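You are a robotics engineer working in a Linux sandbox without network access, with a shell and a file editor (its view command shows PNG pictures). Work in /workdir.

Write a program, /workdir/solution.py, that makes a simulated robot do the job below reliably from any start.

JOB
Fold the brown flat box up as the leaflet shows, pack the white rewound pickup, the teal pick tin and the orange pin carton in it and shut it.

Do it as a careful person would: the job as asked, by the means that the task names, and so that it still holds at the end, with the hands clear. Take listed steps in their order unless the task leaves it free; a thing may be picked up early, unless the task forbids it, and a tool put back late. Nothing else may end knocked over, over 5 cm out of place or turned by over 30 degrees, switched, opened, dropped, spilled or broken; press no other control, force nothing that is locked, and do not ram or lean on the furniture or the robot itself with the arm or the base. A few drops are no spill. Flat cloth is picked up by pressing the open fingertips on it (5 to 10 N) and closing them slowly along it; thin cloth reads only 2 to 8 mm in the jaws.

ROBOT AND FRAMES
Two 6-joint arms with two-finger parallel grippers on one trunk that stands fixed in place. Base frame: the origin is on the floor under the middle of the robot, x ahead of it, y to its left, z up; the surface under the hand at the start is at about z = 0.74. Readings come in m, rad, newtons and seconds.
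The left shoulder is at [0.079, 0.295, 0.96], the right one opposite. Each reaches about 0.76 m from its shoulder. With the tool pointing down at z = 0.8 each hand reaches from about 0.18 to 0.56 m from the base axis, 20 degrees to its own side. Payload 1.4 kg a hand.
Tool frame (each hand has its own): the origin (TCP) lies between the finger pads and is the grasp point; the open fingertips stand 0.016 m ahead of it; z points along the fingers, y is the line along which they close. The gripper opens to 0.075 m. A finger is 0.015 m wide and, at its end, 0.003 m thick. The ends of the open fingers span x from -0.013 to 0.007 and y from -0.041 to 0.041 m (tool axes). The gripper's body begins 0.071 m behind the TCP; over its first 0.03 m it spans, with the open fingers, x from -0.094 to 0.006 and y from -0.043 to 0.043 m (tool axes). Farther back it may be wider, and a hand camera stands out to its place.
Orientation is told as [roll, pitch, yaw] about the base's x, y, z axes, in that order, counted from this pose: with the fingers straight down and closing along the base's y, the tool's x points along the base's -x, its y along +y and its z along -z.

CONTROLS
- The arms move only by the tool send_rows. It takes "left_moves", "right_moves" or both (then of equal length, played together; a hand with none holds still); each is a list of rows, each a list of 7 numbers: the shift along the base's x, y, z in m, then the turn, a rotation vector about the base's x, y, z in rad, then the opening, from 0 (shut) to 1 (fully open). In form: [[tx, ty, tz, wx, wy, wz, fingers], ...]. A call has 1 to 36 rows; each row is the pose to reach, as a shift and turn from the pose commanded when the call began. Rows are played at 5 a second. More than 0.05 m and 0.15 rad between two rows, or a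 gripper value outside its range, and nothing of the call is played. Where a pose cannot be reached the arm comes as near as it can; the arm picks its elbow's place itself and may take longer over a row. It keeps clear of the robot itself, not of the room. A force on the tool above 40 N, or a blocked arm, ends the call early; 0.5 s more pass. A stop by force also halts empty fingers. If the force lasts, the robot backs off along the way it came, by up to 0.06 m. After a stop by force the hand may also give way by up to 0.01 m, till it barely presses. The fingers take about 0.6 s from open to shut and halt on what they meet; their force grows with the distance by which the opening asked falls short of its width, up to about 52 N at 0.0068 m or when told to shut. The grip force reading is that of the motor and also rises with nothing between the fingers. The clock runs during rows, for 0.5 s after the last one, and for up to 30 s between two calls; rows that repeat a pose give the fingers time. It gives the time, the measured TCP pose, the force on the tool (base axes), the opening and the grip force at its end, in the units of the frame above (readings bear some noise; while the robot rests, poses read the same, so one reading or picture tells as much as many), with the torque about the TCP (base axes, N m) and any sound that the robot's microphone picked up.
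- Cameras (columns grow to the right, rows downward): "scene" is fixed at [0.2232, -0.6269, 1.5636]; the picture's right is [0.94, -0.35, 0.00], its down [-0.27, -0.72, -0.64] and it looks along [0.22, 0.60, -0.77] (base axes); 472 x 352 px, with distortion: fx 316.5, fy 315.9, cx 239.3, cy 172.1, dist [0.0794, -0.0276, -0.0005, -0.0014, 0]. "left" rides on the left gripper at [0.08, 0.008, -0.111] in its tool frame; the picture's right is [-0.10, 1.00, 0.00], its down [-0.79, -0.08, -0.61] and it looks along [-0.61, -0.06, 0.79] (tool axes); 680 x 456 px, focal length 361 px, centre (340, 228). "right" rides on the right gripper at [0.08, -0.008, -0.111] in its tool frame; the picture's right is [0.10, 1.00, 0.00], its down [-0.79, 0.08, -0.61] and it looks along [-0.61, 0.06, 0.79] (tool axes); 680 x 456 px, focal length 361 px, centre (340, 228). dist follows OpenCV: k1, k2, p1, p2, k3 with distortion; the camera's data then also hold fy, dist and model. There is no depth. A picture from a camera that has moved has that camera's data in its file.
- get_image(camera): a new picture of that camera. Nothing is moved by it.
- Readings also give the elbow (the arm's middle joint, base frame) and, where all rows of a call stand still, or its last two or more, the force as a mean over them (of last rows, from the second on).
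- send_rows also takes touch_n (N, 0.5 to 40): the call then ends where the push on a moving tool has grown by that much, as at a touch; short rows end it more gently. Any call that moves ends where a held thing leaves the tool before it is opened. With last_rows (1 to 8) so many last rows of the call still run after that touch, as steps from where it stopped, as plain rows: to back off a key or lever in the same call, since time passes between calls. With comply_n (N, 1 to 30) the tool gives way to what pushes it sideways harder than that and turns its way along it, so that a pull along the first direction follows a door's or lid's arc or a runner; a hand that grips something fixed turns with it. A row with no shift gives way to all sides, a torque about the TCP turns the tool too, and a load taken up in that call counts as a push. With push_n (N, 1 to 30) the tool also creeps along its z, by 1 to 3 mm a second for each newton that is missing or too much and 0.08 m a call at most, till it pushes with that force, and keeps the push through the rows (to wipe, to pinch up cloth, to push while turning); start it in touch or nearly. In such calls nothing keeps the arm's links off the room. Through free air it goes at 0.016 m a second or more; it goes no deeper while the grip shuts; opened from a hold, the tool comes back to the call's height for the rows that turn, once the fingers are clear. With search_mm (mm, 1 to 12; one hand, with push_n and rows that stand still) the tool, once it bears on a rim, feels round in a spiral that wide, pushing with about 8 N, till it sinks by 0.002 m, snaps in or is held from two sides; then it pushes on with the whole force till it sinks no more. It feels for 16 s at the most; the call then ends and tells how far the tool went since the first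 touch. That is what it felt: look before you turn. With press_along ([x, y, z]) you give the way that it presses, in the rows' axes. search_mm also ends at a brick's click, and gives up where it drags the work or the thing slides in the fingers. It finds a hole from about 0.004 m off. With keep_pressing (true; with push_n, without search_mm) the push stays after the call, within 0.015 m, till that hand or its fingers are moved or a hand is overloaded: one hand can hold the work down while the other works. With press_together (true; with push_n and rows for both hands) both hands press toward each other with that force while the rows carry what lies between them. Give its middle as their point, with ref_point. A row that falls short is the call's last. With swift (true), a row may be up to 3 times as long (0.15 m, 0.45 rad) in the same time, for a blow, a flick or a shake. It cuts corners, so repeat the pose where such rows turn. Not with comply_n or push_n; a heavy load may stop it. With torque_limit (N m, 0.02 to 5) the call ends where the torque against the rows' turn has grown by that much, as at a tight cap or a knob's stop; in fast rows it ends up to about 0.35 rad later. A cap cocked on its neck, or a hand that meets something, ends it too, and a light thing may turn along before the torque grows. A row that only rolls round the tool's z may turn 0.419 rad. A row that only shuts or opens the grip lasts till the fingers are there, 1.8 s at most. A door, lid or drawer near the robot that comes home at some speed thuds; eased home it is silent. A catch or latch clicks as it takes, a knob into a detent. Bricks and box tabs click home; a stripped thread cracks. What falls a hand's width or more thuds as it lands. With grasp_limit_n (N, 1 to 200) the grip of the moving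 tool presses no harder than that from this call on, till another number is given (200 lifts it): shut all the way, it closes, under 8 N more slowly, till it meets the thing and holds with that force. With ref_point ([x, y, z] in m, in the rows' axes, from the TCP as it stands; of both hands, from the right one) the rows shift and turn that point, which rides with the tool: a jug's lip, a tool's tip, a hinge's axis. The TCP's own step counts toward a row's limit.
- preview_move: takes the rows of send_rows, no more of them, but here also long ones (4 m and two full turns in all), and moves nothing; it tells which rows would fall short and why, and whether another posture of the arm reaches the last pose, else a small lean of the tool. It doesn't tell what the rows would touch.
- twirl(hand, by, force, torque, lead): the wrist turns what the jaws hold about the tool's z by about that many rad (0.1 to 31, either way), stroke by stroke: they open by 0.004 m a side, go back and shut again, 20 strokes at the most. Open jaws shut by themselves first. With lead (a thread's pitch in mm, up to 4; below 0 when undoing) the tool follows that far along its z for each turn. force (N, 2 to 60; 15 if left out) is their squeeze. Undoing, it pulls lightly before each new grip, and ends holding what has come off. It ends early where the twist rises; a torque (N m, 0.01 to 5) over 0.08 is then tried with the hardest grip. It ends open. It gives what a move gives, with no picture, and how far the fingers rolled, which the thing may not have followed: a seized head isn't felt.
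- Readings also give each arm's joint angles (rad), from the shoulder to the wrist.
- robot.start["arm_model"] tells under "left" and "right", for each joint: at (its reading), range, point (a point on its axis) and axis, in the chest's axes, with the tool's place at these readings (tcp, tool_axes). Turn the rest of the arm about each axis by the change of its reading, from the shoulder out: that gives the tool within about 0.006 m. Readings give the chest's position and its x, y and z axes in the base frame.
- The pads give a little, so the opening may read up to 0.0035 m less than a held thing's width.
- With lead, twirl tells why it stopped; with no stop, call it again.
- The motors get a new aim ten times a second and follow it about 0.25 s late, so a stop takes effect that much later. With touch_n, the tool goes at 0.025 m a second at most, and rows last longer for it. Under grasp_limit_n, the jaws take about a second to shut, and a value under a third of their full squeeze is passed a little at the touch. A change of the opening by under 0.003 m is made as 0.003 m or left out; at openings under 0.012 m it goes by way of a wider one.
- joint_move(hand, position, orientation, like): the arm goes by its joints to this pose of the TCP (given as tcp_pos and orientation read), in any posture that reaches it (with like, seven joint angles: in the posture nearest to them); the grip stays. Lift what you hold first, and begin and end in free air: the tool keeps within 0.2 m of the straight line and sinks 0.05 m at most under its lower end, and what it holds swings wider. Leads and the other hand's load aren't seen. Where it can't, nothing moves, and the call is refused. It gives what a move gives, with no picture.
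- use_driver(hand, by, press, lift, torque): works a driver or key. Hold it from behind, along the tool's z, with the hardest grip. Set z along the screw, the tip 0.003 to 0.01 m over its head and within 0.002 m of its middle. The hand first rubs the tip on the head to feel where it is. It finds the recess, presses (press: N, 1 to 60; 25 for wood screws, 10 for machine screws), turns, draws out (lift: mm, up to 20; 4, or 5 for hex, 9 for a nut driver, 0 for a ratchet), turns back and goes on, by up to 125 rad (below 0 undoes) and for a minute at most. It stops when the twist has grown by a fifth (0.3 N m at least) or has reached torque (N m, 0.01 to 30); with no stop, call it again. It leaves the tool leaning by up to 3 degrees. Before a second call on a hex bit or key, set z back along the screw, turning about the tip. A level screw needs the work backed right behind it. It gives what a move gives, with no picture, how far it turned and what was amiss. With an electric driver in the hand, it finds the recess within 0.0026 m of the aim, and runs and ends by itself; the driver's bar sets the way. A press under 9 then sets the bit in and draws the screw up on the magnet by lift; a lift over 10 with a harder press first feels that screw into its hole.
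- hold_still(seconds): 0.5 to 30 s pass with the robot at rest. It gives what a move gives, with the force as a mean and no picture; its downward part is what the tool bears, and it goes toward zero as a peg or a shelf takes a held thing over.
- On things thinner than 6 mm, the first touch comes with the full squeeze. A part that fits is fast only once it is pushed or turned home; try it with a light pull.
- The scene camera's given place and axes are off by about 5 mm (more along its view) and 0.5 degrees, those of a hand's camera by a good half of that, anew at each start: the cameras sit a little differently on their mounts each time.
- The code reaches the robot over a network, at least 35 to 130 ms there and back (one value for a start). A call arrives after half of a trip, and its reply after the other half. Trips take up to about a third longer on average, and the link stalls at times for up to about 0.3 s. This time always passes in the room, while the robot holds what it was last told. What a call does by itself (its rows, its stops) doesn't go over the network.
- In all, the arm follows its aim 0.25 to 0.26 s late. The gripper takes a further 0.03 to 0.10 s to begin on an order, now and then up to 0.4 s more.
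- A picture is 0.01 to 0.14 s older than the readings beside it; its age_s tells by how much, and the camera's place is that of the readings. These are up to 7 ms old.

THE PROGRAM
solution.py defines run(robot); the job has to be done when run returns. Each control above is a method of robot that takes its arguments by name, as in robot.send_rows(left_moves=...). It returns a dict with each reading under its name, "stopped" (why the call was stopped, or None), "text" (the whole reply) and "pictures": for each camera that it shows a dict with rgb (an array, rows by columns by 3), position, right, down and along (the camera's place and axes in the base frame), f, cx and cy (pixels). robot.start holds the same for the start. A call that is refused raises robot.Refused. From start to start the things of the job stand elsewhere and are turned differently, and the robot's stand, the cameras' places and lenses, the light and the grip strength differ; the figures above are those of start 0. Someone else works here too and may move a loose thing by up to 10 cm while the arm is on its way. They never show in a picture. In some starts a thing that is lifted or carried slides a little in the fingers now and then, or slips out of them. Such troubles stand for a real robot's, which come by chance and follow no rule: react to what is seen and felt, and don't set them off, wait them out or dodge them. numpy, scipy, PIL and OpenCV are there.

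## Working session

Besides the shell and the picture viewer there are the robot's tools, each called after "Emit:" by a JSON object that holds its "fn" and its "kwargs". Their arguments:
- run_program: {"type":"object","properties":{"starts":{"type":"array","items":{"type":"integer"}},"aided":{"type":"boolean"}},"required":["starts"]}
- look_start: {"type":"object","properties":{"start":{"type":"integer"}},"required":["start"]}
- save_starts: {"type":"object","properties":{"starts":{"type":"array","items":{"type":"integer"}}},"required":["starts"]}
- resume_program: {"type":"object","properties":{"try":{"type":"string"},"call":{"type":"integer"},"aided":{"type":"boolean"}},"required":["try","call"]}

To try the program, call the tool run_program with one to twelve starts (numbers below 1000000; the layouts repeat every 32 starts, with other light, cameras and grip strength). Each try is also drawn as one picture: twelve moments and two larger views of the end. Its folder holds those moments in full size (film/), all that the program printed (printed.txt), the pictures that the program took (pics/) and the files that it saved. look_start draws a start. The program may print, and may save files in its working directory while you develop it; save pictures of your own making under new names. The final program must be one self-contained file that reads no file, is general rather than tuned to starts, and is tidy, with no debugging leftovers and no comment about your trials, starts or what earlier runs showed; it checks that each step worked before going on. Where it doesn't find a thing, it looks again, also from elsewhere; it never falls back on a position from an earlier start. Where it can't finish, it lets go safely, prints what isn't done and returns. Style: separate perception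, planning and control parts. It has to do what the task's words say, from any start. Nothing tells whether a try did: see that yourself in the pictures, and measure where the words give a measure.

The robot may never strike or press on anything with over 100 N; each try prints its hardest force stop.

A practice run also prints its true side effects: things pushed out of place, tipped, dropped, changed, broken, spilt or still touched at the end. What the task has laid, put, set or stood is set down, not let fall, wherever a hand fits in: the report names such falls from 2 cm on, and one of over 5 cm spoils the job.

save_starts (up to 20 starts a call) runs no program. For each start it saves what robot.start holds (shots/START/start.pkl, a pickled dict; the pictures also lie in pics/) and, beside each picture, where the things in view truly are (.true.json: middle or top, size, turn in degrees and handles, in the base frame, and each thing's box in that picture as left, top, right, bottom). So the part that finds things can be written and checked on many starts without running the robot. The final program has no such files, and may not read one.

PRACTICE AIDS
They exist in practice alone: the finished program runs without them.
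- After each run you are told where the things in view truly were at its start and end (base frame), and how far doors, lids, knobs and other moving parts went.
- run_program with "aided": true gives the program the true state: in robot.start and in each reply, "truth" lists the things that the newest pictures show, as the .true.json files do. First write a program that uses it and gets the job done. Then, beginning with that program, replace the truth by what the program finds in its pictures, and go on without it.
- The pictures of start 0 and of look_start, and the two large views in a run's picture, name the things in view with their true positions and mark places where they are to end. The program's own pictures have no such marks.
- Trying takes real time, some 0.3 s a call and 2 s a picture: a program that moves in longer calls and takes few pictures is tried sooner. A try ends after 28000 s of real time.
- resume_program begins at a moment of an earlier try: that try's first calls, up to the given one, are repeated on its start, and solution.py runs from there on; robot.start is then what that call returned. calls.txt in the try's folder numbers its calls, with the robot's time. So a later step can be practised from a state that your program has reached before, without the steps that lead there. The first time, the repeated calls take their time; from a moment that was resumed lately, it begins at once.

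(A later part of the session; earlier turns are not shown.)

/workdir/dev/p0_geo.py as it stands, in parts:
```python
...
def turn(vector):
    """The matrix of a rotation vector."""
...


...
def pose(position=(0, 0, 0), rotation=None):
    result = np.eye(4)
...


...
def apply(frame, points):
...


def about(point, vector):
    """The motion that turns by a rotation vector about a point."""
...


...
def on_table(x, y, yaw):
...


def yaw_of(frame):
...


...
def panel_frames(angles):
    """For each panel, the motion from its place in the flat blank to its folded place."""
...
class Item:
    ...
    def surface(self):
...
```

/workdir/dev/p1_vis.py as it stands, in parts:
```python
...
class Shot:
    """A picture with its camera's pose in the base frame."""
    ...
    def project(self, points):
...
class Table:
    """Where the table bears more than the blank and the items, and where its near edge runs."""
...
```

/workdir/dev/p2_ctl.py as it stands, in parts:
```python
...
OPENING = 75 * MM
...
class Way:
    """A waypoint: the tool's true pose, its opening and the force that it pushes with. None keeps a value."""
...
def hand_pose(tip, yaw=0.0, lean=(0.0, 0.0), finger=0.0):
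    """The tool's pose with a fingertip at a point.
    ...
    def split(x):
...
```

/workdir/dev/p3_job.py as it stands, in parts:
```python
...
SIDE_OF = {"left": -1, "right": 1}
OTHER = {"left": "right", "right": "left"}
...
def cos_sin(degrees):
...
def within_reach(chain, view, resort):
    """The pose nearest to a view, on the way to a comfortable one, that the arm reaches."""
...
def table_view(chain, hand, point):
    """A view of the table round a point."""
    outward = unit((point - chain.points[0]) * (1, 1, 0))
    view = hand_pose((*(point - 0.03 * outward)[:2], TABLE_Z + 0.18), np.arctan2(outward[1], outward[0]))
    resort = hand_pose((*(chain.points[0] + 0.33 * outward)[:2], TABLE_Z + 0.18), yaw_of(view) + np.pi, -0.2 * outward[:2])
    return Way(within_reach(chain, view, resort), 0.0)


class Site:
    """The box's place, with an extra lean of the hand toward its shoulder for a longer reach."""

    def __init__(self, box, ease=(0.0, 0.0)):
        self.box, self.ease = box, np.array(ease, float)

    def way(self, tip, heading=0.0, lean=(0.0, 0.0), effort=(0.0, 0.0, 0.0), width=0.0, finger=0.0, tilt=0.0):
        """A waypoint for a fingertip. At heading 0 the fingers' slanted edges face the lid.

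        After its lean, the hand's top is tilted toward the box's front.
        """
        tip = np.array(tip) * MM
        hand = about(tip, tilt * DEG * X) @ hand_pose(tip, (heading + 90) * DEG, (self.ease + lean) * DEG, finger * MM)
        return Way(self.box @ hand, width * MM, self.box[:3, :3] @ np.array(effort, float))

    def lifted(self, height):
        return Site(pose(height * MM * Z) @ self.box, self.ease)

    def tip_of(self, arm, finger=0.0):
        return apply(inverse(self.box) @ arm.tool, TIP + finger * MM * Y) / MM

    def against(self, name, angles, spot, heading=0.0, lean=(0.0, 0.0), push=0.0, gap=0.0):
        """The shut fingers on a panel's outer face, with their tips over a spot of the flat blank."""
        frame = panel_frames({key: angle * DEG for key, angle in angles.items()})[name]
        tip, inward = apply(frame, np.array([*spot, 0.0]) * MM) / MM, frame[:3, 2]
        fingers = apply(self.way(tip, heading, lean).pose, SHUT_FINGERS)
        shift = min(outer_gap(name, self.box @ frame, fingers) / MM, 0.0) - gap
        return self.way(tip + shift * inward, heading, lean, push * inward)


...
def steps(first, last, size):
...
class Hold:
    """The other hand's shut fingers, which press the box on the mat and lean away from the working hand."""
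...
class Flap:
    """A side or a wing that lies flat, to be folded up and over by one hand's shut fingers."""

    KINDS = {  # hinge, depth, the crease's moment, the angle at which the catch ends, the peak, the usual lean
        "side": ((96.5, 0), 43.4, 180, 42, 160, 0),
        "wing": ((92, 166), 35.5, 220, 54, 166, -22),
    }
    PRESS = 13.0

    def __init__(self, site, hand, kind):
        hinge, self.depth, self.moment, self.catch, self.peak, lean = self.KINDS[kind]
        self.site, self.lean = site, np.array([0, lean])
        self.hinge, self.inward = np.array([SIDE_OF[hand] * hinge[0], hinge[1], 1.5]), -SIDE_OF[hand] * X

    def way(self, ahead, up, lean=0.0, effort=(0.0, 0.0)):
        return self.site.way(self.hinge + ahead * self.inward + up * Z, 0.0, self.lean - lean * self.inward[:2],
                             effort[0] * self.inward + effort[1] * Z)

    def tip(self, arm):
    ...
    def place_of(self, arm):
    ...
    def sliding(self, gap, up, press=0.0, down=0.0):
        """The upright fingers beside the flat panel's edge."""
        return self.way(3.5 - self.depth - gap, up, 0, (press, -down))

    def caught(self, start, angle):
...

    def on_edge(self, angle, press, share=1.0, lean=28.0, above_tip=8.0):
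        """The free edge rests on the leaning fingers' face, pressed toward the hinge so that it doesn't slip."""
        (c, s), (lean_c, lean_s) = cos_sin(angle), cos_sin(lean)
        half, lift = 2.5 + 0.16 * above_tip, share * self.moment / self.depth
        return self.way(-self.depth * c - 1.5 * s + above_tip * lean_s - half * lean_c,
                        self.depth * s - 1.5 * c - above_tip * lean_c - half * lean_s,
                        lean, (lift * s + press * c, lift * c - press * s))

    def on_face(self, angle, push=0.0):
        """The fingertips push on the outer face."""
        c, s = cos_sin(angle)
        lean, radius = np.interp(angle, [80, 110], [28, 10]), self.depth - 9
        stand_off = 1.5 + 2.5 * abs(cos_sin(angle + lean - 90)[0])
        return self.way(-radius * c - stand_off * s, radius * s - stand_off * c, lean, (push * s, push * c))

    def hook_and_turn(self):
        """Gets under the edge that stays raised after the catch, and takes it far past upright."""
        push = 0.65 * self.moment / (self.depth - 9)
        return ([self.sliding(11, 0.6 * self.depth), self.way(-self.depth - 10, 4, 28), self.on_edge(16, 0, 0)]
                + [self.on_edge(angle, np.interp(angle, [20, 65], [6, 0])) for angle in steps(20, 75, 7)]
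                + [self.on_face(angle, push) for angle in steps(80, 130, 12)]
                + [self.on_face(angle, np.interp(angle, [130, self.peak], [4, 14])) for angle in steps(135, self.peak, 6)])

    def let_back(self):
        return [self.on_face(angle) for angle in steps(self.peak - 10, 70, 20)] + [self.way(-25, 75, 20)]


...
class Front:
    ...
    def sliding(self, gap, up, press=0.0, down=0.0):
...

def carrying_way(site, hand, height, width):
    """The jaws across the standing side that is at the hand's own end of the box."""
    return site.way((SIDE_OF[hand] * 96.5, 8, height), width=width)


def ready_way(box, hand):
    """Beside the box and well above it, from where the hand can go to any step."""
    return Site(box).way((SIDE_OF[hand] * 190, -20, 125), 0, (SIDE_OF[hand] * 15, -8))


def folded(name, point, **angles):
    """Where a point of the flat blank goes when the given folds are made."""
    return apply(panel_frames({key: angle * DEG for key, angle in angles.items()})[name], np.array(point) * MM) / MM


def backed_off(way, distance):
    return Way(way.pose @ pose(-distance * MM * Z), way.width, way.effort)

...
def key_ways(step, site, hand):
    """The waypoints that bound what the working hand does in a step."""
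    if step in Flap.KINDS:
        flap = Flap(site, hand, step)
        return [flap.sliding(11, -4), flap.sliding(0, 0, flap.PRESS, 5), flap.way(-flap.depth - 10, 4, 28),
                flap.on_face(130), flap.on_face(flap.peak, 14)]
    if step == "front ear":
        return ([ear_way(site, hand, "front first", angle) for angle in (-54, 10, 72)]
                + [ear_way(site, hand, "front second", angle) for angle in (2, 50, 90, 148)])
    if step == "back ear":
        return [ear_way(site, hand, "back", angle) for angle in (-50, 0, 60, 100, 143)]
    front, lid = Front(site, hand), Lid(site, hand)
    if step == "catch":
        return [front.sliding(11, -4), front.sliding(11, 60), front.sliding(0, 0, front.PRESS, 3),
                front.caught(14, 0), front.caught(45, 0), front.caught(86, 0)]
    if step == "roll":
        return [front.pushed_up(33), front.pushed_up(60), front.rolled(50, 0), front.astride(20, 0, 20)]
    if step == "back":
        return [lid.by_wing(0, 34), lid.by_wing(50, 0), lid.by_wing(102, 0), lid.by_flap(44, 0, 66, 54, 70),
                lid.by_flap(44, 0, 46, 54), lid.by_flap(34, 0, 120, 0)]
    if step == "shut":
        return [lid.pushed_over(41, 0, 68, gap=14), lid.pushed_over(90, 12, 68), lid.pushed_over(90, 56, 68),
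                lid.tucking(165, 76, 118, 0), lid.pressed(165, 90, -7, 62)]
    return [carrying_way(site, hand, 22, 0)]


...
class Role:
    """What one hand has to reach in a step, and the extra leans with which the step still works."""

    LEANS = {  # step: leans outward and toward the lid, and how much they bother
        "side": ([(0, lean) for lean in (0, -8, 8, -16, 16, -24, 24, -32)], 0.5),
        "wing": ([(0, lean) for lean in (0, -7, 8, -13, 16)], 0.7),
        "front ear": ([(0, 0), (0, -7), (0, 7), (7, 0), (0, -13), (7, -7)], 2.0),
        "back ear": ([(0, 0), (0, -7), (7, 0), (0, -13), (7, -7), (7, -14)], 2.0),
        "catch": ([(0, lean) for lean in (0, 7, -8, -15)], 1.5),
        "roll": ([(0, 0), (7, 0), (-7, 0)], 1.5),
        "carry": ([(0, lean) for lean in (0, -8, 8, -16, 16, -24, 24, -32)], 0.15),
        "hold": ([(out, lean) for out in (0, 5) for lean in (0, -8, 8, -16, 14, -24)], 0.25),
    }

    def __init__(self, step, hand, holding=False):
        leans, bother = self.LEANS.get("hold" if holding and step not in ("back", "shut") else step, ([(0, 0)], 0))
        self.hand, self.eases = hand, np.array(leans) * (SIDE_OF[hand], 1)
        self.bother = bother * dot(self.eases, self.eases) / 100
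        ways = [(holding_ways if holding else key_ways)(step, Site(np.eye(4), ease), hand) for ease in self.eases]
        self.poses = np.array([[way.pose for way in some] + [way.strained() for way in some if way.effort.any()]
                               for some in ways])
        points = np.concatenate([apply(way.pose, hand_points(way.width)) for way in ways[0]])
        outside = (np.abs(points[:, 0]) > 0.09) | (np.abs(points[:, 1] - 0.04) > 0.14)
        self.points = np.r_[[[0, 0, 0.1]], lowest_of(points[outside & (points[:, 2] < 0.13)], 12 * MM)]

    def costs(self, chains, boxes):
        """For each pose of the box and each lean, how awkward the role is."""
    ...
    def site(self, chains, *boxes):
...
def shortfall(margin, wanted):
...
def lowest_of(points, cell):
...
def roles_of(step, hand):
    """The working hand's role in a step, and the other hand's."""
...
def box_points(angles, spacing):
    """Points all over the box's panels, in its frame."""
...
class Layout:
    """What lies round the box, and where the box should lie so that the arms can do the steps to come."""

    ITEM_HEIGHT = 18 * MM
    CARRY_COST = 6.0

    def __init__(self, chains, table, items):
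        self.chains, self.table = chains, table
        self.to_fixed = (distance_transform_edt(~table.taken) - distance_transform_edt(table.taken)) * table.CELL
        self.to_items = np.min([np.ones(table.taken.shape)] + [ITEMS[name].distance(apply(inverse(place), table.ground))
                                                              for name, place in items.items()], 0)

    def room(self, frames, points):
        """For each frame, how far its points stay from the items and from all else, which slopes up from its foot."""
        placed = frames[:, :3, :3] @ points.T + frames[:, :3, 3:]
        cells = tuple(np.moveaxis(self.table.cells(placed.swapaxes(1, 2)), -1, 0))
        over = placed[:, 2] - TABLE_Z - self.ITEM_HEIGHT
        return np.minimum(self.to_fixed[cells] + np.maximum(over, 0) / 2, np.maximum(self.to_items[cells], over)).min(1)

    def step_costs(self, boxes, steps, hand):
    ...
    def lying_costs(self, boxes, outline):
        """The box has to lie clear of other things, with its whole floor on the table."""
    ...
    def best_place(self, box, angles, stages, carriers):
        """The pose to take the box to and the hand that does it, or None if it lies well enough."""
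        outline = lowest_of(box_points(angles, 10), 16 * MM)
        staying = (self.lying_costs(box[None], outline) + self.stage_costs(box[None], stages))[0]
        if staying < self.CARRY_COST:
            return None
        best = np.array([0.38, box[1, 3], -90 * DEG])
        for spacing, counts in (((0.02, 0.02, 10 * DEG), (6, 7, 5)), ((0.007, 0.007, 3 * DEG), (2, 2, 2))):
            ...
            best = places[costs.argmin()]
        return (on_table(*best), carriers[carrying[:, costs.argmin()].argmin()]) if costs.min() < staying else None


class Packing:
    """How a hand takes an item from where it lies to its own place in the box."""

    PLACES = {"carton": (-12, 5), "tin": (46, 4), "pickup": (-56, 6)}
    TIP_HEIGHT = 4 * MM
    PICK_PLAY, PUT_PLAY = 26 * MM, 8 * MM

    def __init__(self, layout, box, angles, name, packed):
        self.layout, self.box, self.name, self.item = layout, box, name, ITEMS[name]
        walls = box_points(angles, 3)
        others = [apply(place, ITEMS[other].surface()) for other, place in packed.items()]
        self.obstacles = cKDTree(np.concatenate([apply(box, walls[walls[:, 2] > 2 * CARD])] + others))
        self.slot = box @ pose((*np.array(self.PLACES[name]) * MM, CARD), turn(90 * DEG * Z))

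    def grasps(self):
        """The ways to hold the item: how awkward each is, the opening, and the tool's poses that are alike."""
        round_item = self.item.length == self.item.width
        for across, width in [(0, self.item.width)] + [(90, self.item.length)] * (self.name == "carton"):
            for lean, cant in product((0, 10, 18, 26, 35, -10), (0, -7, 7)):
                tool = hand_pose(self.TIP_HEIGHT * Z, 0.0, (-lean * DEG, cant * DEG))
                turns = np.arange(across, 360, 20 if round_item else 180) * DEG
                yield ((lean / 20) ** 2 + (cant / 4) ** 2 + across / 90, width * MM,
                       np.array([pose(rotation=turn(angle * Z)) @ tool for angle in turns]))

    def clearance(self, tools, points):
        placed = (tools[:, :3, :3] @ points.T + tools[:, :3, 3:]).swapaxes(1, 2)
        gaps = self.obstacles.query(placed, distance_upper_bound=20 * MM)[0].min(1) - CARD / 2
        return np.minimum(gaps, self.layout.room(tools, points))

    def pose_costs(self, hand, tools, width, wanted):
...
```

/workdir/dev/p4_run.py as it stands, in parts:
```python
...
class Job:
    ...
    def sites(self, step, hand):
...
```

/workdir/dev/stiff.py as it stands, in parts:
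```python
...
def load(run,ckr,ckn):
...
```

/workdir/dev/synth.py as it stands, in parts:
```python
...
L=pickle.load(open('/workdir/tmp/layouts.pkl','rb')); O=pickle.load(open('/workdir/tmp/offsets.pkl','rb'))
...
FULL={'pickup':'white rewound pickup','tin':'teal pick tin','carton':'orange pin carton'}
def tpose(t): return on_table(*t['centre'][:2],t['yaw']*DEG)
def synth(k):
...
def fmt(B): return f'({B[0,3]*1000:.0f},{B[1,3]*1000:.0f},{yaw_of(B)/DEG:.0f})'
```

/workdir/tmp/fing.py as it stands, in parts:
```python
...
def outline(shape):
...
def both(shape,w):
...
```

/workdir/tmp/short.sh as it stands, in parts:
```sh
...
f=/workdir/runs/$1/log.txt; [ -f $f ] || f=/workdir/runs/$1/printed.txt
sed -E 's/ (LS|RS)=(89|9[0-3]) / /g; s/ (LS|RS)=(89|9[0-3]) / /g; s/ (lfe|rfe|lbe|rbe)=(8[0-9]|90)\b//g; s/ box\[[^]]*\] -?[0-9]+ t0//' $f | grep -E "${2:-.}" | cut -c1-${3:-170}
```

View /workdir/tmp/m.png

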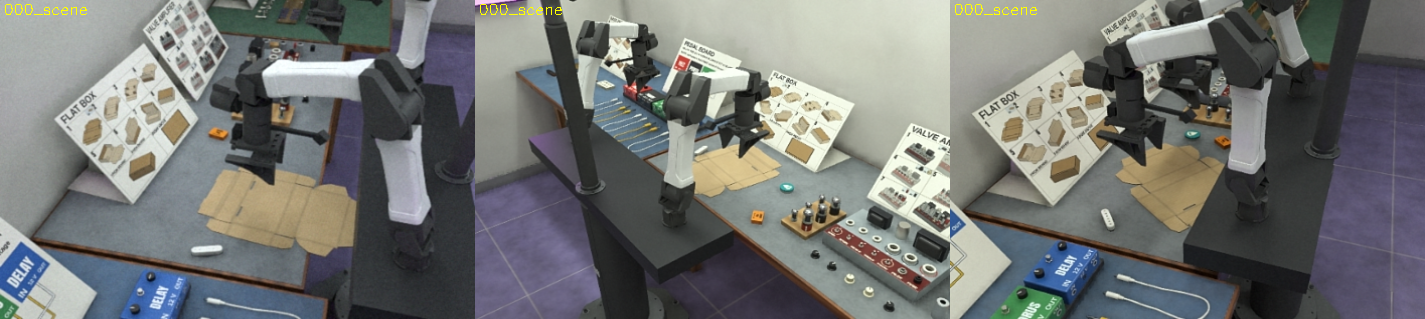

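```bash
cd /workdir/dev; cat synth.py; cat > plot.py <<'E'
from synth import *
def draw(lay,items,boxes,angles={},sc=2):
    im=np.full((225,300,3),200,np.uint8); im[lay.table.taken]=(90,90,160); im[lay.table.ground[...,0]<lay.table.edge]=(120,120,120); im[lay.table.ground[...,0]<.157]=(60,60,60)
    im=cv2.resize(im,None,fx=sc,fy=sc,interpolation=cv2.INTER_NEAREST)
    px=lambda P:np.int32(((P[:,:2]-Table.CORNER)/Table.CELL*sc)[:,::-1])
    for n,p in items.items(): cv2.fillPoly(im,[cv2.convexHull(px(apply(p,ITEMS[n].surface())))],(0,140,255))
    fr=panel_frames({k:v*DEG for k,v in angles.items()})
    for i,B in enumerate(boxes):
        col=[(0,0,200),(0,150,0),(200,0,0),(150,0,150),(0,150,150)][i%5]
        for n,p in PANELS.items(): cv2.polylines(im,[px(apply(B@fr[n],np.c_[p.outline,p.outline[:,0]*0]))],True,col,1)
    return im[::-1,::-1]
if __name__=='__main__':
    ims=[]
    for k in map(int,sys.argv[1:]):
        lay,B=synth(k); ims.append(draw(lay,{n:tpose(L[k][f]) for n,f in FULL.items()},[B])); print(k,lay.table.edge)
    cv2.imwrite('../tmp/m.png',np.hstack(ims))
E
python3 plot.py 1 14
```

```text
from h import *
from p3_job import *
L=pickle.load(open('/workdir/tmp/layouts.pkl','rb')); O=pickle.load(open('/workdir/tmp/offsets.pkl','rb'))
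O.update({2:(.458,-.279),8:(.258,-.229),12:(.358,-.279),14:(.458,-.429),17:(.358,-.379),18:(.458,-.329),23:(.358,-.379),27:(.458,-.429),30:(.358,-.329)})
FULL={'pickup':'white rewound pickup','tin':'teal pick tin','carton':'orange pin carton'}
def tpose(t): return on_table(*t['centre'][:2],t['yaw']*DEG)
def synth(k):
    st=pickle.load(open(f'/workdir/shots/{k}/start.pkl','rb')); xv,yv=O[k]
    T=Table.__new__(Table); xs,ys=np.meshgrid(np.arange(225)*T.CELL,np.arange(300)*T.CELL-.6,indexing='ij'); T.edge=xv-.148; T.ground=np.dstack([xs,ys,0*xs+.74])
    T.taken=((xs>xv+.29)|(ys>yv+.625+.085)|((ys<yv+.029)&(xs>xv-.026)&(xs<xv+.18)))&(xs>T.edge+.02)
    return Layout({h:Chain(st,h) for h in HANDS},T,{n:tpose(L[k][f]) for n,f in FULL.items()}),tpose(L[k]['brown flat box'])
def fmt(B): return f'({B[0,3]*1000:.0f},{B[1,3]*1000:.0f},{yaw_of(B)/DEG:.0f})'
1 0.26
14 0.31000000000000005
```

View /workdir/tmp/m.png

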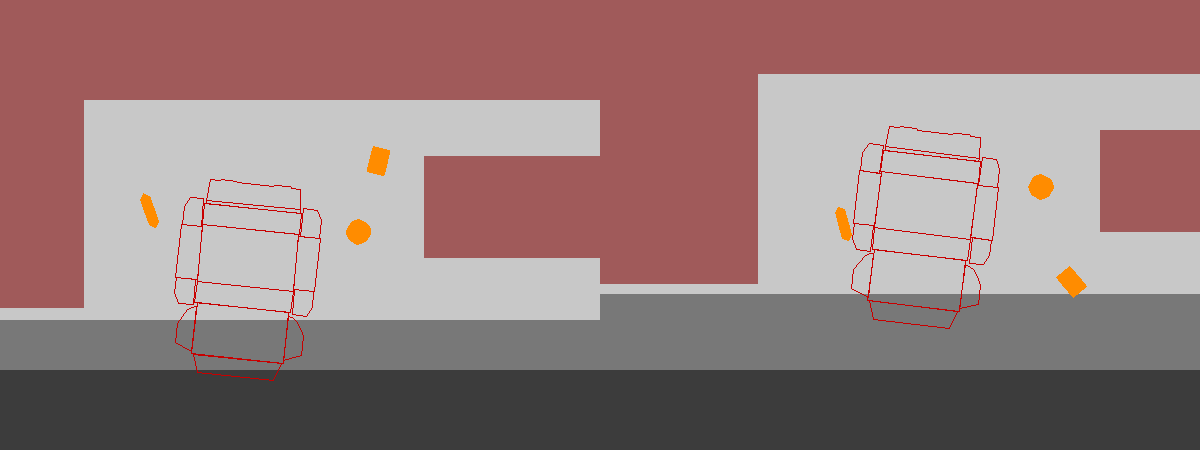

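```bash
cd /workdir; for k in 32 35 36 37 38 41 42; do grep -E "touch:|push:|caught:" runs/078_start$k/log.txt | sed -E 's/ (lfe|rfe|lbe|rbe|FW|top|IW)=-?[0-9]+//g; s/ box\[[^]]*\] -?[0-9]+ t[0-9]+//; s/^\[[0-9]+\] [0-9]+s //; s/ w[0-9]+$//' | awk '/touch/{t=$0} /push/{p=$0} /caught/{sub(/.*\|/,"",t); sub(/.*\|/,"",p); print t" ; "p" ; "$0}' | sed -E 's/ (LS|RS)=(89|9[0-3]) / /g; s/ (LS|RS)=(89|9[0-3]) / /g;s/tip//g; s/, /,/g' | cut -c1-190; done; grep -h -B4 -A6 "357s setback" runs/078_start38/log.txt | cut -c1-200 | sed -E 's/ (lfe|rfe|lbe|rbe|LS|RS)=-?[0-9]+//g'
```

```text
l [-147.2,-0.1,-1.0] P[-0.1,-0.1,-1.3] ; l [-135.9,0.1,-0.5] P[12.4,0.2,-4.0] ; caught: LS=40 |l [-126.9,-0.4,26.8] P[12.3,0.0,-3.5]
r [147.1,0.2,-1.6] P[-0.2,-0.2,-0.3] ; r [135.6,-0.7,-1.5] P[-12.5,0.1,-3.4] ; caught: RS=40 |r [126.5,-1.0,25.7] P[-12.2,0.4,-4.8]
l [-134.1,165.7,0.3] P[0.0,1.1,-3.2] ; l [-123.4,162.5,0.4] P[13.2,1.1,-5.9] ; caught: lw=63 |l [-106.6,166.4,30.1] P[12.1,-0.1,-6.8]
r [135.1,165.2,-1.3] P[-0.1,1.6,-2.1] ; r [122.6,162.0,-2.2] P[-12.8,0.4,-4.4] ; caught: lw=101 rw=49 |r [111.8,161.8,23.3] P[-13.4,0.1,-5.4]
l [-144.9,0.8,-0.9] P[-0.0,-0.1,-0.8] ; l [-133.9,-0.4,-1.0] P[12.4,-1.0,-0.9] ; caught: LS=33 |l [-127.5,-0.5,22.7] P[13.5,-0.7,1.4]
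r [148.7,2.0,-0.2] P[-0.4,-0.5,-4.5] ; r [134.7,2.2,0.9] P[-12.8,-0.2,-6.6] ; caught: RS=8 |r [85.1,9.7,33.2] P[-1.0,0.1,-0.6]
l [-136.1,166.2,-0.8] P[-0.1,1.0,-2.1] ; l [-120.6,163.6,-1.4] P[11.7,-0.9,-2.3] ; caught: lw=48 |l [-109.5,163.3,23.7] P[13.3,-0.5,-4.0]
r [133.5,165.6,0.1] P[-0.1,0.7,-2.4] ; r [121.5,163.0,1.3] P[-12.3,0.7,-5.3] ; caught: lw=102 rw=122 |r [72.4,162.7,31.3] P[-2.5,-0.3,-1.2]
l [-146.9,-0.0,-0.1] P[0.1,-0.2,-2.2] ; l [-136.9,0.3,-0.4] P[12.9,-0.0,-2.0] ; caught: LS=33 |l [-130.5,0.3,23.5] P[14.0,0.5,2.2]
r [146.8,0.7,-2.0] P[-0.1,-0.1,-1.0] ; r [137.4,0.1,-0.7] P[-13.5,0.3,-6.6] ; caught: RS=45 |r [126.8,0.3,28.2] P[-12.1,-0.0,-5.7]
l [-134.5,165.4,0.5] P[-0.2,0.8,-2.5] ; l [-121.5,164.1,1.4] P[12.2,0.1,-4.5] ; caught: lw=55 |l [-108.0,163.8,28.3] P[12.4,-0.1,-5.2]
r [134.9,164.5,-1.8] P[0.2,-0.1,0.2] ; r [124.0,161.9,-1.7] P[-13.1,1.9,-6.4] ; caught: lw=102 rw=3 |r [66.0,159.7,26.7] P[1.0,-0.7,0.9]
r [134.0,165.8,-0.3] P[0.0,1.0,-1.9] ; r [123.5,161.3,-2.0] P[-12.0,0.9,-3.8] ; caught: lw=102 rw=122 |r [78.8,161.5,25.1] P[-4.2,0.2,-2.3]
l [-147.9,0.1,-0.4] P[0.2,-0.3,-3.1] ; l [-134.9,2.1,0.9] P[13.0,-0.3,-6.9] ; caught: LS=42 |l [-124.9,1.0,29.3] P[12.2,-0.3,-4.5]
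r [146.3,0.0,-0.0] P[-0.3,-0.1,-3.5] ; r [134.9,1.6,1.0] P[-12.6,-0.1,-4.9] ; caught: RS=42 |r [124.3,1.1,29.1] P[-12.2,-0.4,-4.5]
l [-134.6,166.2,0.0] P[0.2,1.1,-2.8] ; l [-121.8,162.8,0.4] P[12.9,1.6,-6.8] ; caught: lw=85 |l [-95.0,168.1,32.8] P[9.9,0.1,-7.6]
r [134.4,165.7,0.4] P[0.2,1.1,-2.6] ; r [122.0,164.1,0.7] P[-12.2,0.4,-4.5] ; caught: lw=101 rw=116 |r [79.1,167.0,30.3] P[-5.0,-0.7,-3.2]
l [-146.9,0.3,-1.4] P[-0.0,0.1,-1.9] ; l [-134.6,0.0,-1.2] P[12.1,-0.0,-2.9] ; caught: LS=39 |l [-125.7,-0.1,25.7] P[12.4,0.1,-4.0]
r [147.5,-0.3,-1.3] P[0.1,-0.3,-0.2] ; r [135.6,0.9,0.7] P[-12.9,-0.2,-6.0] ; caught: RS=15 |r [88.9,8.5,32.1] P[-1.1,0.0,-0.3]
l [-134.2,164.7,-1.7] P[-0.1,0.3,-0.4] ; l [-120.9,162.4,-2.1] P[11.5,-0.3,-2.9] ; caught: lw=122 |l [-76.6,162.8,25.4] P[4.9,-0.7,-2.9]
r [133.4,166.3,-0.4] P[-0.2,0.5,-1.8] ; r [123.1,162.2,-0.9] P[-12.5,1.9,-6.2] ; caught: lw=102 rw=56 |r [109.0,162.2,26.3] P[-12.8,1.4,-7.4]
r [146.1,-1.0,-1.0] P[0.0,-0.3,0.3] ; r [136.7,-1.5,-0.5] P[-13.2,0.4,-5.0] ; caught: RS=47 |r [124.2,-1.2,30.7] P[-12.0,0.0,-6.5]
l [-147.5,-0.3,-0.1] P[0.1,-0.2,-2.1] ; l [-133.8,0.5,0.8] P[12.1,0.1,-4.9] ; caught: LS=41 |l [-124.2,-0.2,28.8] P[12.2,0.0,-4.2]
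l [-134.3,166.0,0.2] P[-0.1,0.8,-2.3] ; l [-119.3,164.7,0.8] P[11.2,-0.3,-3.4] ; caught: lw=66 |l [-100.5,171.0,30.7] P[11.6,-1.9,-4.9]
r [135.3,164.9,-1.3] P[0.7,-1.1,1.5] ; r [123.8,162.1,-1.1] P[-12.6,-0.1,-3.7] ; caught: lw=101 rw=118 |r [79.9,162.5,27.9] P[-4.6,-0.6,-2.5]
l [-147.0,-0.1,-0.9] P[0.1,-0.2,-1.2] ; l [-138.2,0.5,0.5] P[13.5,-0.2,-5.7] ; caught: LS=43 |l [-127.5,-0.0,29.1] P[12.0,-0.0,-5.2]
r [147.1,-1.0,-1.3] P[-0.0,-0.0,-0.2] ; r [137.2,-0.3,-1.8] P[-12.5,-0.3,-2.2] ; caught: RS=42 |r [127.3,-0.4,26.4] P[-12.2,0.0,-4.9]
[112] 351s push: box[384, -29, 741] -99 t0 |l tip[-49.9, -134.4, 5.8] P[6.2, -0.4, -2.8] w72
[113] 353s hooked: box[384, -29, 741] -99 t0 |l tip[-50.5, -134.3, 5.4] P[6.2, -0.2, -2.9] w72
[114] 357s up: IW=1 box[384, -29, 741] -99 t0 |l tip[-30.8, -38.3, 80.1] P[-0.2, -0.0, -0.7] w72
catch: the finger lost the inner wall's edge
[114] 357s setback: IW=1 box[384, -29, 741] -99 t0 |l tip[-30.8, -38.3, 80.1] P[-0.2, -0.0, -0.7] w72 |r tip[31.1, -1.1, -0.1] P[-2.5, 0.7, -15.6] w0
  [122] fit catch l n172 s0.91 d[0.3, -0.9, 1.2] 0.1 FW?=-1/0/92
catch left 1
[124] 379s touch: IW=1 box[384, -29, 741] -99 t0 |l tip[-68.1, -136.0, 4.2] P[1.0, -1.0, -4.7] w72
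[125] 381s push: box[384, -29, 741] -99 t0 |l tip[-50.4, -135.0, 6.0] P[6.0, -0.1, -3.9] w73
[126] 384s hooked: box[384, -29, 741] -99 t0 |l tip[-50.5, -135.1, 5.1] P[6.6, -0.1, -2.9] w73
[127] 388s up: FW=68 top=7 IW=6 box[384, -29, 741] -99 t0 |l tip[-54.6, -60.8, 81.4] P[7.0, 4.1, -3.3] w73
```

```bash
cd /workdir/dev; python3 - <<'E'
from h import *
st=pickle.load(open('../shots/14/start.pkl','rb')); s=Shot(st['pictures']['scene']); im=cv2.resize(np.uint8(st['pictures']['scene']['rgb'])[:,:,::-1],None,fx=3,fy=3,interpolation=cv2.INTER_CUBIC)
for z,c in ((.832,(0,0,255)),(.80,(0,255,0)),(.77,(255,0,0)),(.74,(0,255,255))):
    P=s.project(np.array([(-.05,-.4,z),(.157,-.4,z),(.157,.4,z)]))*3+1
    cv2.polylines(im,[np.int32(P)],False,c,1)
cv2.imwrite('../tmp/m.png',im[400:1000,50:900])
E
```

```text
(no output)
```

View /workdir/tmp/m.png

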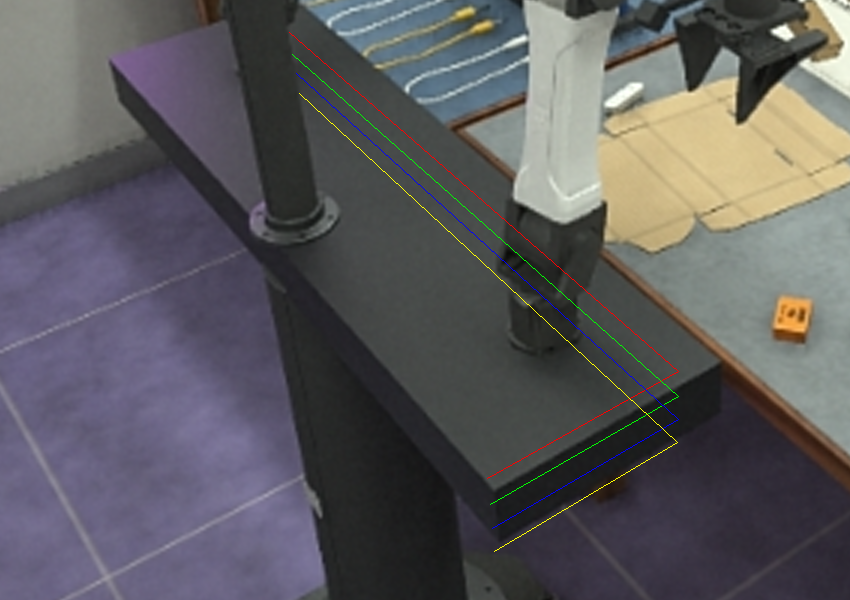

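```bash
cd /workdir; cp -r dev dev_bak4
python3 - <<'E'
import re
p='dev/p3_job.py'; s=open(p).read()
def rep(a,b):
    global s
    assert s.count(a)==1,(s.count(a),a); s=s.replace(a,b)
rep('''    view = hand_pose((*(point - 0.03 * outward)[:2], TABLE_Z + 0.18), np.arctan2(outward[1], outward[0]))''',
    '''    view = hand_pose((*(point - 0.015 * outward)[:2], TABLE_Z + 0.18), np.arctan2(outward[1], outward[0]))''')
rep('''    return Way(within_reach(chain, view, resort), 0.0)''','''    return Way(within_reach(chain, view, resort), OPENING)''')
rep('''    """The box's place, with an extra lean of the hand toward its shoulder for a longer reach."""

    def __init__(self, box, ease=(0.0, 0.0)):''','''    """The box's place, with an extra lean of the hand and a shift toward the lid that ease the reach."""

    def __init__(self, box, ease=(0.0, 0.0, 0.0)):''')
rep('''        tip = np.array(tip) * MM
        hand = about(tip, tilt * DEG * X) @ hand_pose(tip, (heading + 90) * DEG, (self.ease + lean) * DEG, finger * MM)''',
'''        tip = (tip + self.ease[2] * Y) * MM
        hand = about(tip, tilt * DEG * X) @ hand_pose(tip, (heading + 90) * DEG, (self.ease[:2] + lean) * DEG, finger * MM)''')
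rep('''    KINDS = {  # hinge, depth, the crease's moment, the angle at which the catch ends, the peak, the usual lean
        "side": ((96.5, 0), 43.4, 180, 42, 160, 0),
        "wing": ((92, 166), 35.5, 220, 54, 166, -22),
    }
    PRESS = 13.0

    def __init__(self, site, hand, kind):
        hinge, self.depth, self.moment, self.catch, self.peak, lean = self.KINDS[kind]''',
'''    KINDS = {  # hinge, depth, the crease's moment, the peak angle, the usual lean
        "side": ((96.5, 0), 43.4, 180, 160, 0),
        "wing": ((92, 166), 35.5, 210, 166, -22),
    }
    PRESS, CATCH = 13.0, 38.0

    def __init__(self, site, hand, kind):
        hinge, self.depth, self.moment, self.peak, lean = self.KINDS[kind]''')
rep('''        return self.way(3.5 - self.depth - gap, up, 0, (press, -down))
''','''        return self.way(3.5 - self.depth - gap, up - 1.5, 0, (press, -down))
''')
rep('''    def on_edge(self, angle, press, share=1.0, lean=28.0, above_tip=8.0):
        """The free edge rests on the leaning fingers' face, pressed toward the hinge so that it doesn't slip."""
        (c, s), (lean_c, lean_s) = cos_sin(angle), cos_sin(lean)
        half, lift = 2.5 + 0.16 * above_tip, share * self.moment / self.depth
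''','''    def turned(self, start, arm):
        """The angle by which the fingertips have gone round the hinge."""
        ahead, up = np.subtract(self.place_of(arm), start)
        return np.arctan2(up, self.depth - ahead) / DEG

    def on_edge(self, angle, share, lean=28.0, above_tip=9.0):
        """The free edge rests on the leaning fingers' face, pressed toward the hinge so that it doesn't slip."""
        (c, s), (lean_c, lean_s) = cos_sin(angle), cos_sin(lean)
        half, lift = 2.5 + 0.16 * above_tip, share * self.moment / self.depth
        press = share * np.interp(angle, [20, 65], [6, 0])
''')
rep('''lean, radius = np.interp(angle, [80, 110], [28, 10]), self.depth - 9''','''lean, radius = np.interp(angle, [80, 110], [28, 10]), self.depth - 10''')
a=s.index('    def hook_and_turn(self):'); b=s.index('    def let_back(self):')
s=s[:a]+'''    def hook_and_turn(self, rest):
        """Gets under the edge of a panel that rests at an angle, and takes it far past upright.

        The crease resists fully only from about twice that angle on.
        """
        def share(angle):
            return 0.9 * np.clip((angle - rest) / (0.9 * rest), 0, 1)

        push = 0.7 * self.moment / (self.depth - 10)
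        return ([self.sliding(11, 0.6 * self.depth), self.way(-self.depth - 10, 4, 28), self.on_edge(17, 0)]
                + [self.on_edge(angle, share(angle)) for angle in steps(21, 75, 6)]
                + [self.on_face(angle, share(angle) * push) for angle in steps(80, 130, 12)]
                + [self.on_face(angle, np.interp(angle, [130, self.peak], [share(130) * push, 14]))
                   for angle in steps(135, self.peak, 6)])

'''+s[b:]
rep('''def carrying_way(site, hand, height, width):
    """The jaws across the standing side that is at the hand's own end of the box."""
    return site.way((SIDE_OF[hand] * 96.5, 8, height), width=width)
''','''def carrying_way(site, hand, height, width):
    """The jaws across the standing side that is at the hand's own end of the box."""
    return site.way((SIDE_OF[hand] * 96.5, 8, height), width=width)


def lifting_way(site, hand, height, width=0.0, cant=0.0):
    """The jaws across the side at the hand's end of a box that lies the wrong way round.

    They hold it level with the blank's middle, and are canted by as much as the crease gives under the weight.
    """
    return site.way((-SIDE_OF[hand] * 96.5, 34, height), 180, (-SIDE_OF[hand] * cant, 0), width=width)


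def facing(box):
    """The box's pose, turned half round if its lid points toward the robot. Floor and sides are alike in both."""
    return box if box[0, 1] > 0 else box @ pose(rotation=turn(np.pi * Z))
''')
rep('''    return Site(box).way((SIDE_OF[hand] * 190''','''    return Site(facing(box)).way((SIDE_OF[hand] * 190''')
rep('''        return [flap.sliding(11, -4), flap.sliding(0, 0, flap.PRESS, 5)''','''        return [flap.sliding(11, -2, 0, 9), flap.sliding(0, 0, flap.PRESS, 9)''')
rep('''        return [front.sliding(11, -4), front.sliding(11, 60)''','''        return [front.sliding(11, -2, 0, 9), front.sliding(11, 60)''')
a=s.index('    LEANS = {  # step: leans outward'); b=s.index('        ways = [(holding_ways if holding')
s=s[:a]+'''    LEANS = {  # step: leans outward and toward the lid, and how much they bother
        "side": ([(0, lean) for lean in (0, -8, 8, -16, 16, -24, 24, -32)], 0.5),
        "wing": ([(0, lean) for lean in (0, -7, 8, -13, 16)], 0.7),
        "front ear": ([(0, 0), (0, -7), (0, 7), (7, 0), (0, -13), (7, -7)], 2.0),
        "back ear": ([(0, 0), (0, -7), (7, 0), (0, -13), (7, -7), (7, -14)], 2.0),
        "catch": ([(0, lean) for lean in (0, 7, -8, -15)], 1.5),
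        "roll": ([(0, 0), (7, 0), (-7, 0)], 1.5),
        "carry": ([(0, lean) for lean in (0, -8, 8, -16, 16, -24, 24, -32)], 0.15),
        "hold": ([(out, lean) for out in (0, 5) for lean in (0, -8, 8, -16, 14, -24)], 0.25),
    }

    def __init__(self, step, hand, holding=False, shift=0.0):
        leans, bother = self.LEANS.get("hold" if holding and step not in ("back", "shut") else step, ([(0, 0)], 0))
        self.hand, self.eases = hand, np.array([(SIDE_OF[hand] * out, lean, shift) for out, lean in leans])
        self.bother = bother * dot(self.eases[:, :2], self.eases[:, :2]) / 100
'''+s[b:]
open(p,'w').write(s)
E
cd dev; cat > t_near.py <<'E'
from synth import *
for k in range(32):
    lay,B=synth(k); B=facing(B); out=[]
    for hand in HANDS:
        row=[]
        for sh in (0,-30,30,45):
            r=[Role('side',hand,False,sh),Role('side',OTHER[hand],True,sh)]
            row.append('/'.join(f"{x.costs(lay.chains,B[None]).min():.0f}+{shortfall(lay.room(B[None],x.points),8*MM)[0]:.0f}" for x in r))
        out.append(row)
    if min(sum(map(int,re.split('[+/]',o[0]))) for o in out)>2: print(k,fmt(B),out)
E
OMP_NUM_THREADS=1 python3 t_near.py
```

```text
8 (242,138,-123) [['0+0/65+0', '0+0/65+0', '0+0/35+0', '0+0/12+0'], ['82+0/0+0', '233+0/0+0', '10+0/0+0', '4+0/0+0']]
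20 (273,91,-68) [['3+0/0+0', '37+0/0+0', '1+0/0+0', '1+0/0+0'], ['0+0/4+0', '0+0/50+0', '0+0/0+0', '0+0/0+0']]
```

```bash
cd /workdir/dev; cat > t_near.py <<'E'
from synth import *
for k in (8,20,24):
    lay,B=synth(k); B=facing(B)
    for hand in HANDS:
      for spot in ((50,0),(50,25),(35,40),(50,45),(25,45)):
        row=[]
        for hd in (0,30,55):
          for ln in (20,30):
            Hold.SPOTS['side']=((*spot,2),17,hd,(ln,0)); x=Role('side',OTHER[hand],True); c=x.costs(lay.chains,B[None])[0]
            row.append(f"h{hd}l{ln}:{c.min():.0f}{x.eases[c.argmin()][:2].astype(int).tolist()}")
        if k==8 and hand=='left': print(k,hand,spot,*row)
E
OMP_NUM_THREADS=1 python3 t_near.py
```

```text
8 left (50, 0) h0l20:65[0, 14] h0l30:123[0, 14] h30l20:108[0, 14] h30l30:208[0, 14] h55l20:147[0, 8] h55l30:281[0, 8]
8 left (50, 25) h0l20:43[0, 14] h0l30:120[0, 14] h30l20:100[0, 14] h30l30:208[0, 14] h55l20:105[0, 14] h55l30:190[0, 14]
8 left (35, 40) h0l20:7[0, 14] h0l30:52[0, 14] h30l20:38[0, 14] h30l30:106[0, 14] h55l20:27[0, 14] h55l30:89[0, 14]
8 left (50, 45) h0l20:12[0, 14] h0l30:65[0, 14] h30l20:49[0, 14] h30l30:127[0, 14] h55l20:39[0, 14] h55l30:108[0, 14]
8 left (25, 45) h0l20:1[0, 14] h0l30:24[0, 14] h30l20:15[0, 14] h30l30:62[0, 14] h55l20:9[0, 14] h55l30:49[0, 14]
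```

```bash
cd /workdir; python3 - <<'E'
p='dev/p3_job.py'; s=open(p).read()
def rep(a,b):
    global s
    assert s.count(a)==1,(s.count(a),a); s=s.replace(a,b)
rep('''    LEANS = {  # step: leans outward and toward the lid, and how much they bother''','''    HOLDING = [(out, lean) for out in (0, 5) for lean in (0, -8, 8, -16, 14, -24)]
    EASES = {  # step: leans outward and toward the lid, perhaps with a shift, and how much they bother''')
rep('''        "hold": ([(out, lean) for out in (0, 5) for lean in (0, -8, 8, -16, 14, -24)], 0.25),
''','''        "hold": (HOLDING, 0.25),
        "side hold": (HOLDING + [(-10, lean, shift) for lean in (0, 14, 22) for shift in (25, 45)], 0.25),
''')
rep('''    def __init__(self, step, hand, holding=False, shift=0.0):
        leans, bother = self.LEANS.get("hold" if holding and step not in ("back", "shut") else step, ([(0, 0)], 0))
        self.hand, self.eases = hand, np.array([(SIDE_OF[hand] * out, lean, shift) for out, lean in leans])
        self.bother = bother * dot(self.eases[:, :2], self.eases[:, :2]) / 100
''','''    def __init__(self, step, hand, holding=False):
        kind = step if not holding or step in ("back", "shut") else "side hold" if step == "side" else "hold"
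        eases, bother = self.EASES.get(kind, ([(0, 0)], 0))
        self.hand, self.eases = hand, np.array([(*ease, 0)[:3] for ease in eases]) * (SIDE_OF[hand], 1, 1)
        self.bother = bother * dot(self.eases, self.eases) / 100
''')
rep('''        """For each frame, how far its points stay from the items and from all else, which slopes up from its foot."""''',
'''        """For each frame, how far its points stay from the items and from all else, which slopes up from its foot."""''')
rep('''        return (on_table(*best), carriers[carrying[:, costs.argmin()].argmin()]) if costs.min() < staying else None
''','''        return (on_table(*best), carriers[carrying[:, costs.argmin()].argmin()]) if costs.min() < staying else None

    def best_turn(self, box, hand):
        """How a hand swings a blank that lies the wrong way round over the items: how awkward it is, and the sites on the way."""
        outline = lowest_of(box_points({OTHER[hand] + " side": 90}, 10), 16 * MM)
        middle, yaw = np.array([0, 45 * MM, 0]), yaw_of(box)
        spots = np.array(list(product(np.arange(0.39, 0.52, 0.025), box[1, 3] + np.arange(-0.12, 0.13, 0.02))))

        def placed(spot, turned):
            return on_table(*spot, yaw + SIDE_OF[hand] * turned * DEG) @ pose(-middle)

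        ends = [(spot, turned) for spot in spots for turned in range(120, 190, 10)]
        goals = np.array([placed(*end) for end in ends])
        goal_costs = (self.lying_costs(goals, outline) + roles_of("carry", OTHER[hand])[0].costs(self.chains, goals).min(1)
                      + 100 * (goals[:, 0, 1] < 0.6))
        start, eases = apply(box, middle)[:2], [(0, lean, 0) for lean in range(-32, 33, 8)]
        grips = np.array([lifting_way(Site(np.eye(4), ease), hand, 22, 0, Layout.CANT).pose for ease in eases])
        lift, options = pose(self.LIFT * MM * Z), []
        for index, via in product(goal_costs.argsort()[:60], spots[::3]):
            (spot, turned), drawn = ends[index], np.array([max(start[0], 0.39), start[1]])
            boxes = np.array([box] + [placed((1 - s) ** 2 * drawn + 2 * s * (1 - s) * via + s ** 2 * spot, s * turned)
                                      for s in np.linspace(0, 1, 13)])
            slack = self.chains[hand].slack(lift @ boxes[:, None] @ grips).min() if False else np.minimum(
                *(self.chains[hand].slack(height @ boxes[:, None] @ grips) for height in (np.eye(4), lift)))
            reach = shortfall(slack, 12 * MM) + 0.15 * np.array(eases)[:, 1] ** 2 / 100
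            chosen = reach.max(0).argmin()
            to_robot = (boxes[1:, 0, :3] @ outline.T + boxes[1:, 0, 3:]).min() - self.BEAM
            room = min(self.room(lift @ boxes[1:], outline).min(), to_robot)
            options.append((goal_costs[index] + reach[:, chosen].max() + shortfall(room, 13 * MM), boxes, eases[chosen]))
        cost, boxes, ease = min(options, key=lambda option: option[0])
        return cost, [Site(place, ease) for place in boxes]
''')
rep('''slack = self.chains[hand].slack(lift @ boxes[:, None] @ grips).min() if False else np.minimum(
                *(self.chains[hand].slack(height @ boxes[:, None] @ grips) for height in (np.eye(4), lift)))''',
'''slack = np.minimum(*(self.chains[hand].slack(height @ boxes[:, None] @ grips) for height in (np.eye(4), lift)))''')
rep('''    CARRY_COST = 6.0
''','''    CARRY_COST = 6.0
    BEAM = 0.17
    LIFT, CANT = 34.0, 12.0
''')
open(p,'w').write(s)
E
cd dev; cat > t_turn.py <<'E'
from plot import *
ims=[]
for k in (1,14):
    lay,B=synth(k)
    for hand in HANDS:
        t=time.time(); c,sites=lay.best_turn(B,hand); print(k,hand,round(c,1),round(lay.step_costs(facing(B)[None],('side',),hand)[0],1),sites[0].ease,fmt(sites[-1].box),round(time.time()-t,1))
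        print('   ',[round(lay.chains[hand].slack(lifting_way(s,hand,22,0,12).pose)*1000) for s in sites])
        ims.append(draw(lay,{n:tpose(L[k][f]) for n,f in FULL.items()},[sites[i].box for i in (0,5,9,13)],{OTHER[hand]+' side':90}))
cv2.imwrite('../tmp/m.png',np.vstack([np.hstack(ims[:2]),np.hstack(ims[2:])]))
lay,B=synth(8)
for h in HANDS:
    for r in roles_of('side',h): c=r.costs(lay.chains,B[None])[0]; print(h,r.hand,c.min(),r.eases[c.argmin()])
E
OMP_NUM_THREADS=1 python3 t_turn.py
```

```text
1 left 15.5 0.0 [0. 0. 0.] (346,73,-76) 7.7
    [99, 117, 91, 64, 42, 26, 15, 9, 8, 10, 15, 22, 19, -4]
1 right 788.5 0.0 [0. 8. 0.] (345,69,-96) 7.0
    [55, 101, 80, 50, 18, -13, -40, -62, -79, -91, -96, -96, -91, -82]
14 left 825.8 0.3 [0. 0. 0.] (395,-67,-97) 4.7
    [25, 25, -1, -27, -50, -69, -83, -93, -98, -99, -96, -90, -81, -71]
14 right 119.9 0.2 [0. 0. 0.] (370,-67,-97) 4.2
    [94, 94, 65, 37, 14, -5, -18, -25, -26, -22, -21, -2, 7, -22]
left left 0.0 [0 0 0]
left right 3.0225 [-10  22  25]
right right 81.5907546089286 [ 0 24  0]
right left 0.0 [0 0 0]
```

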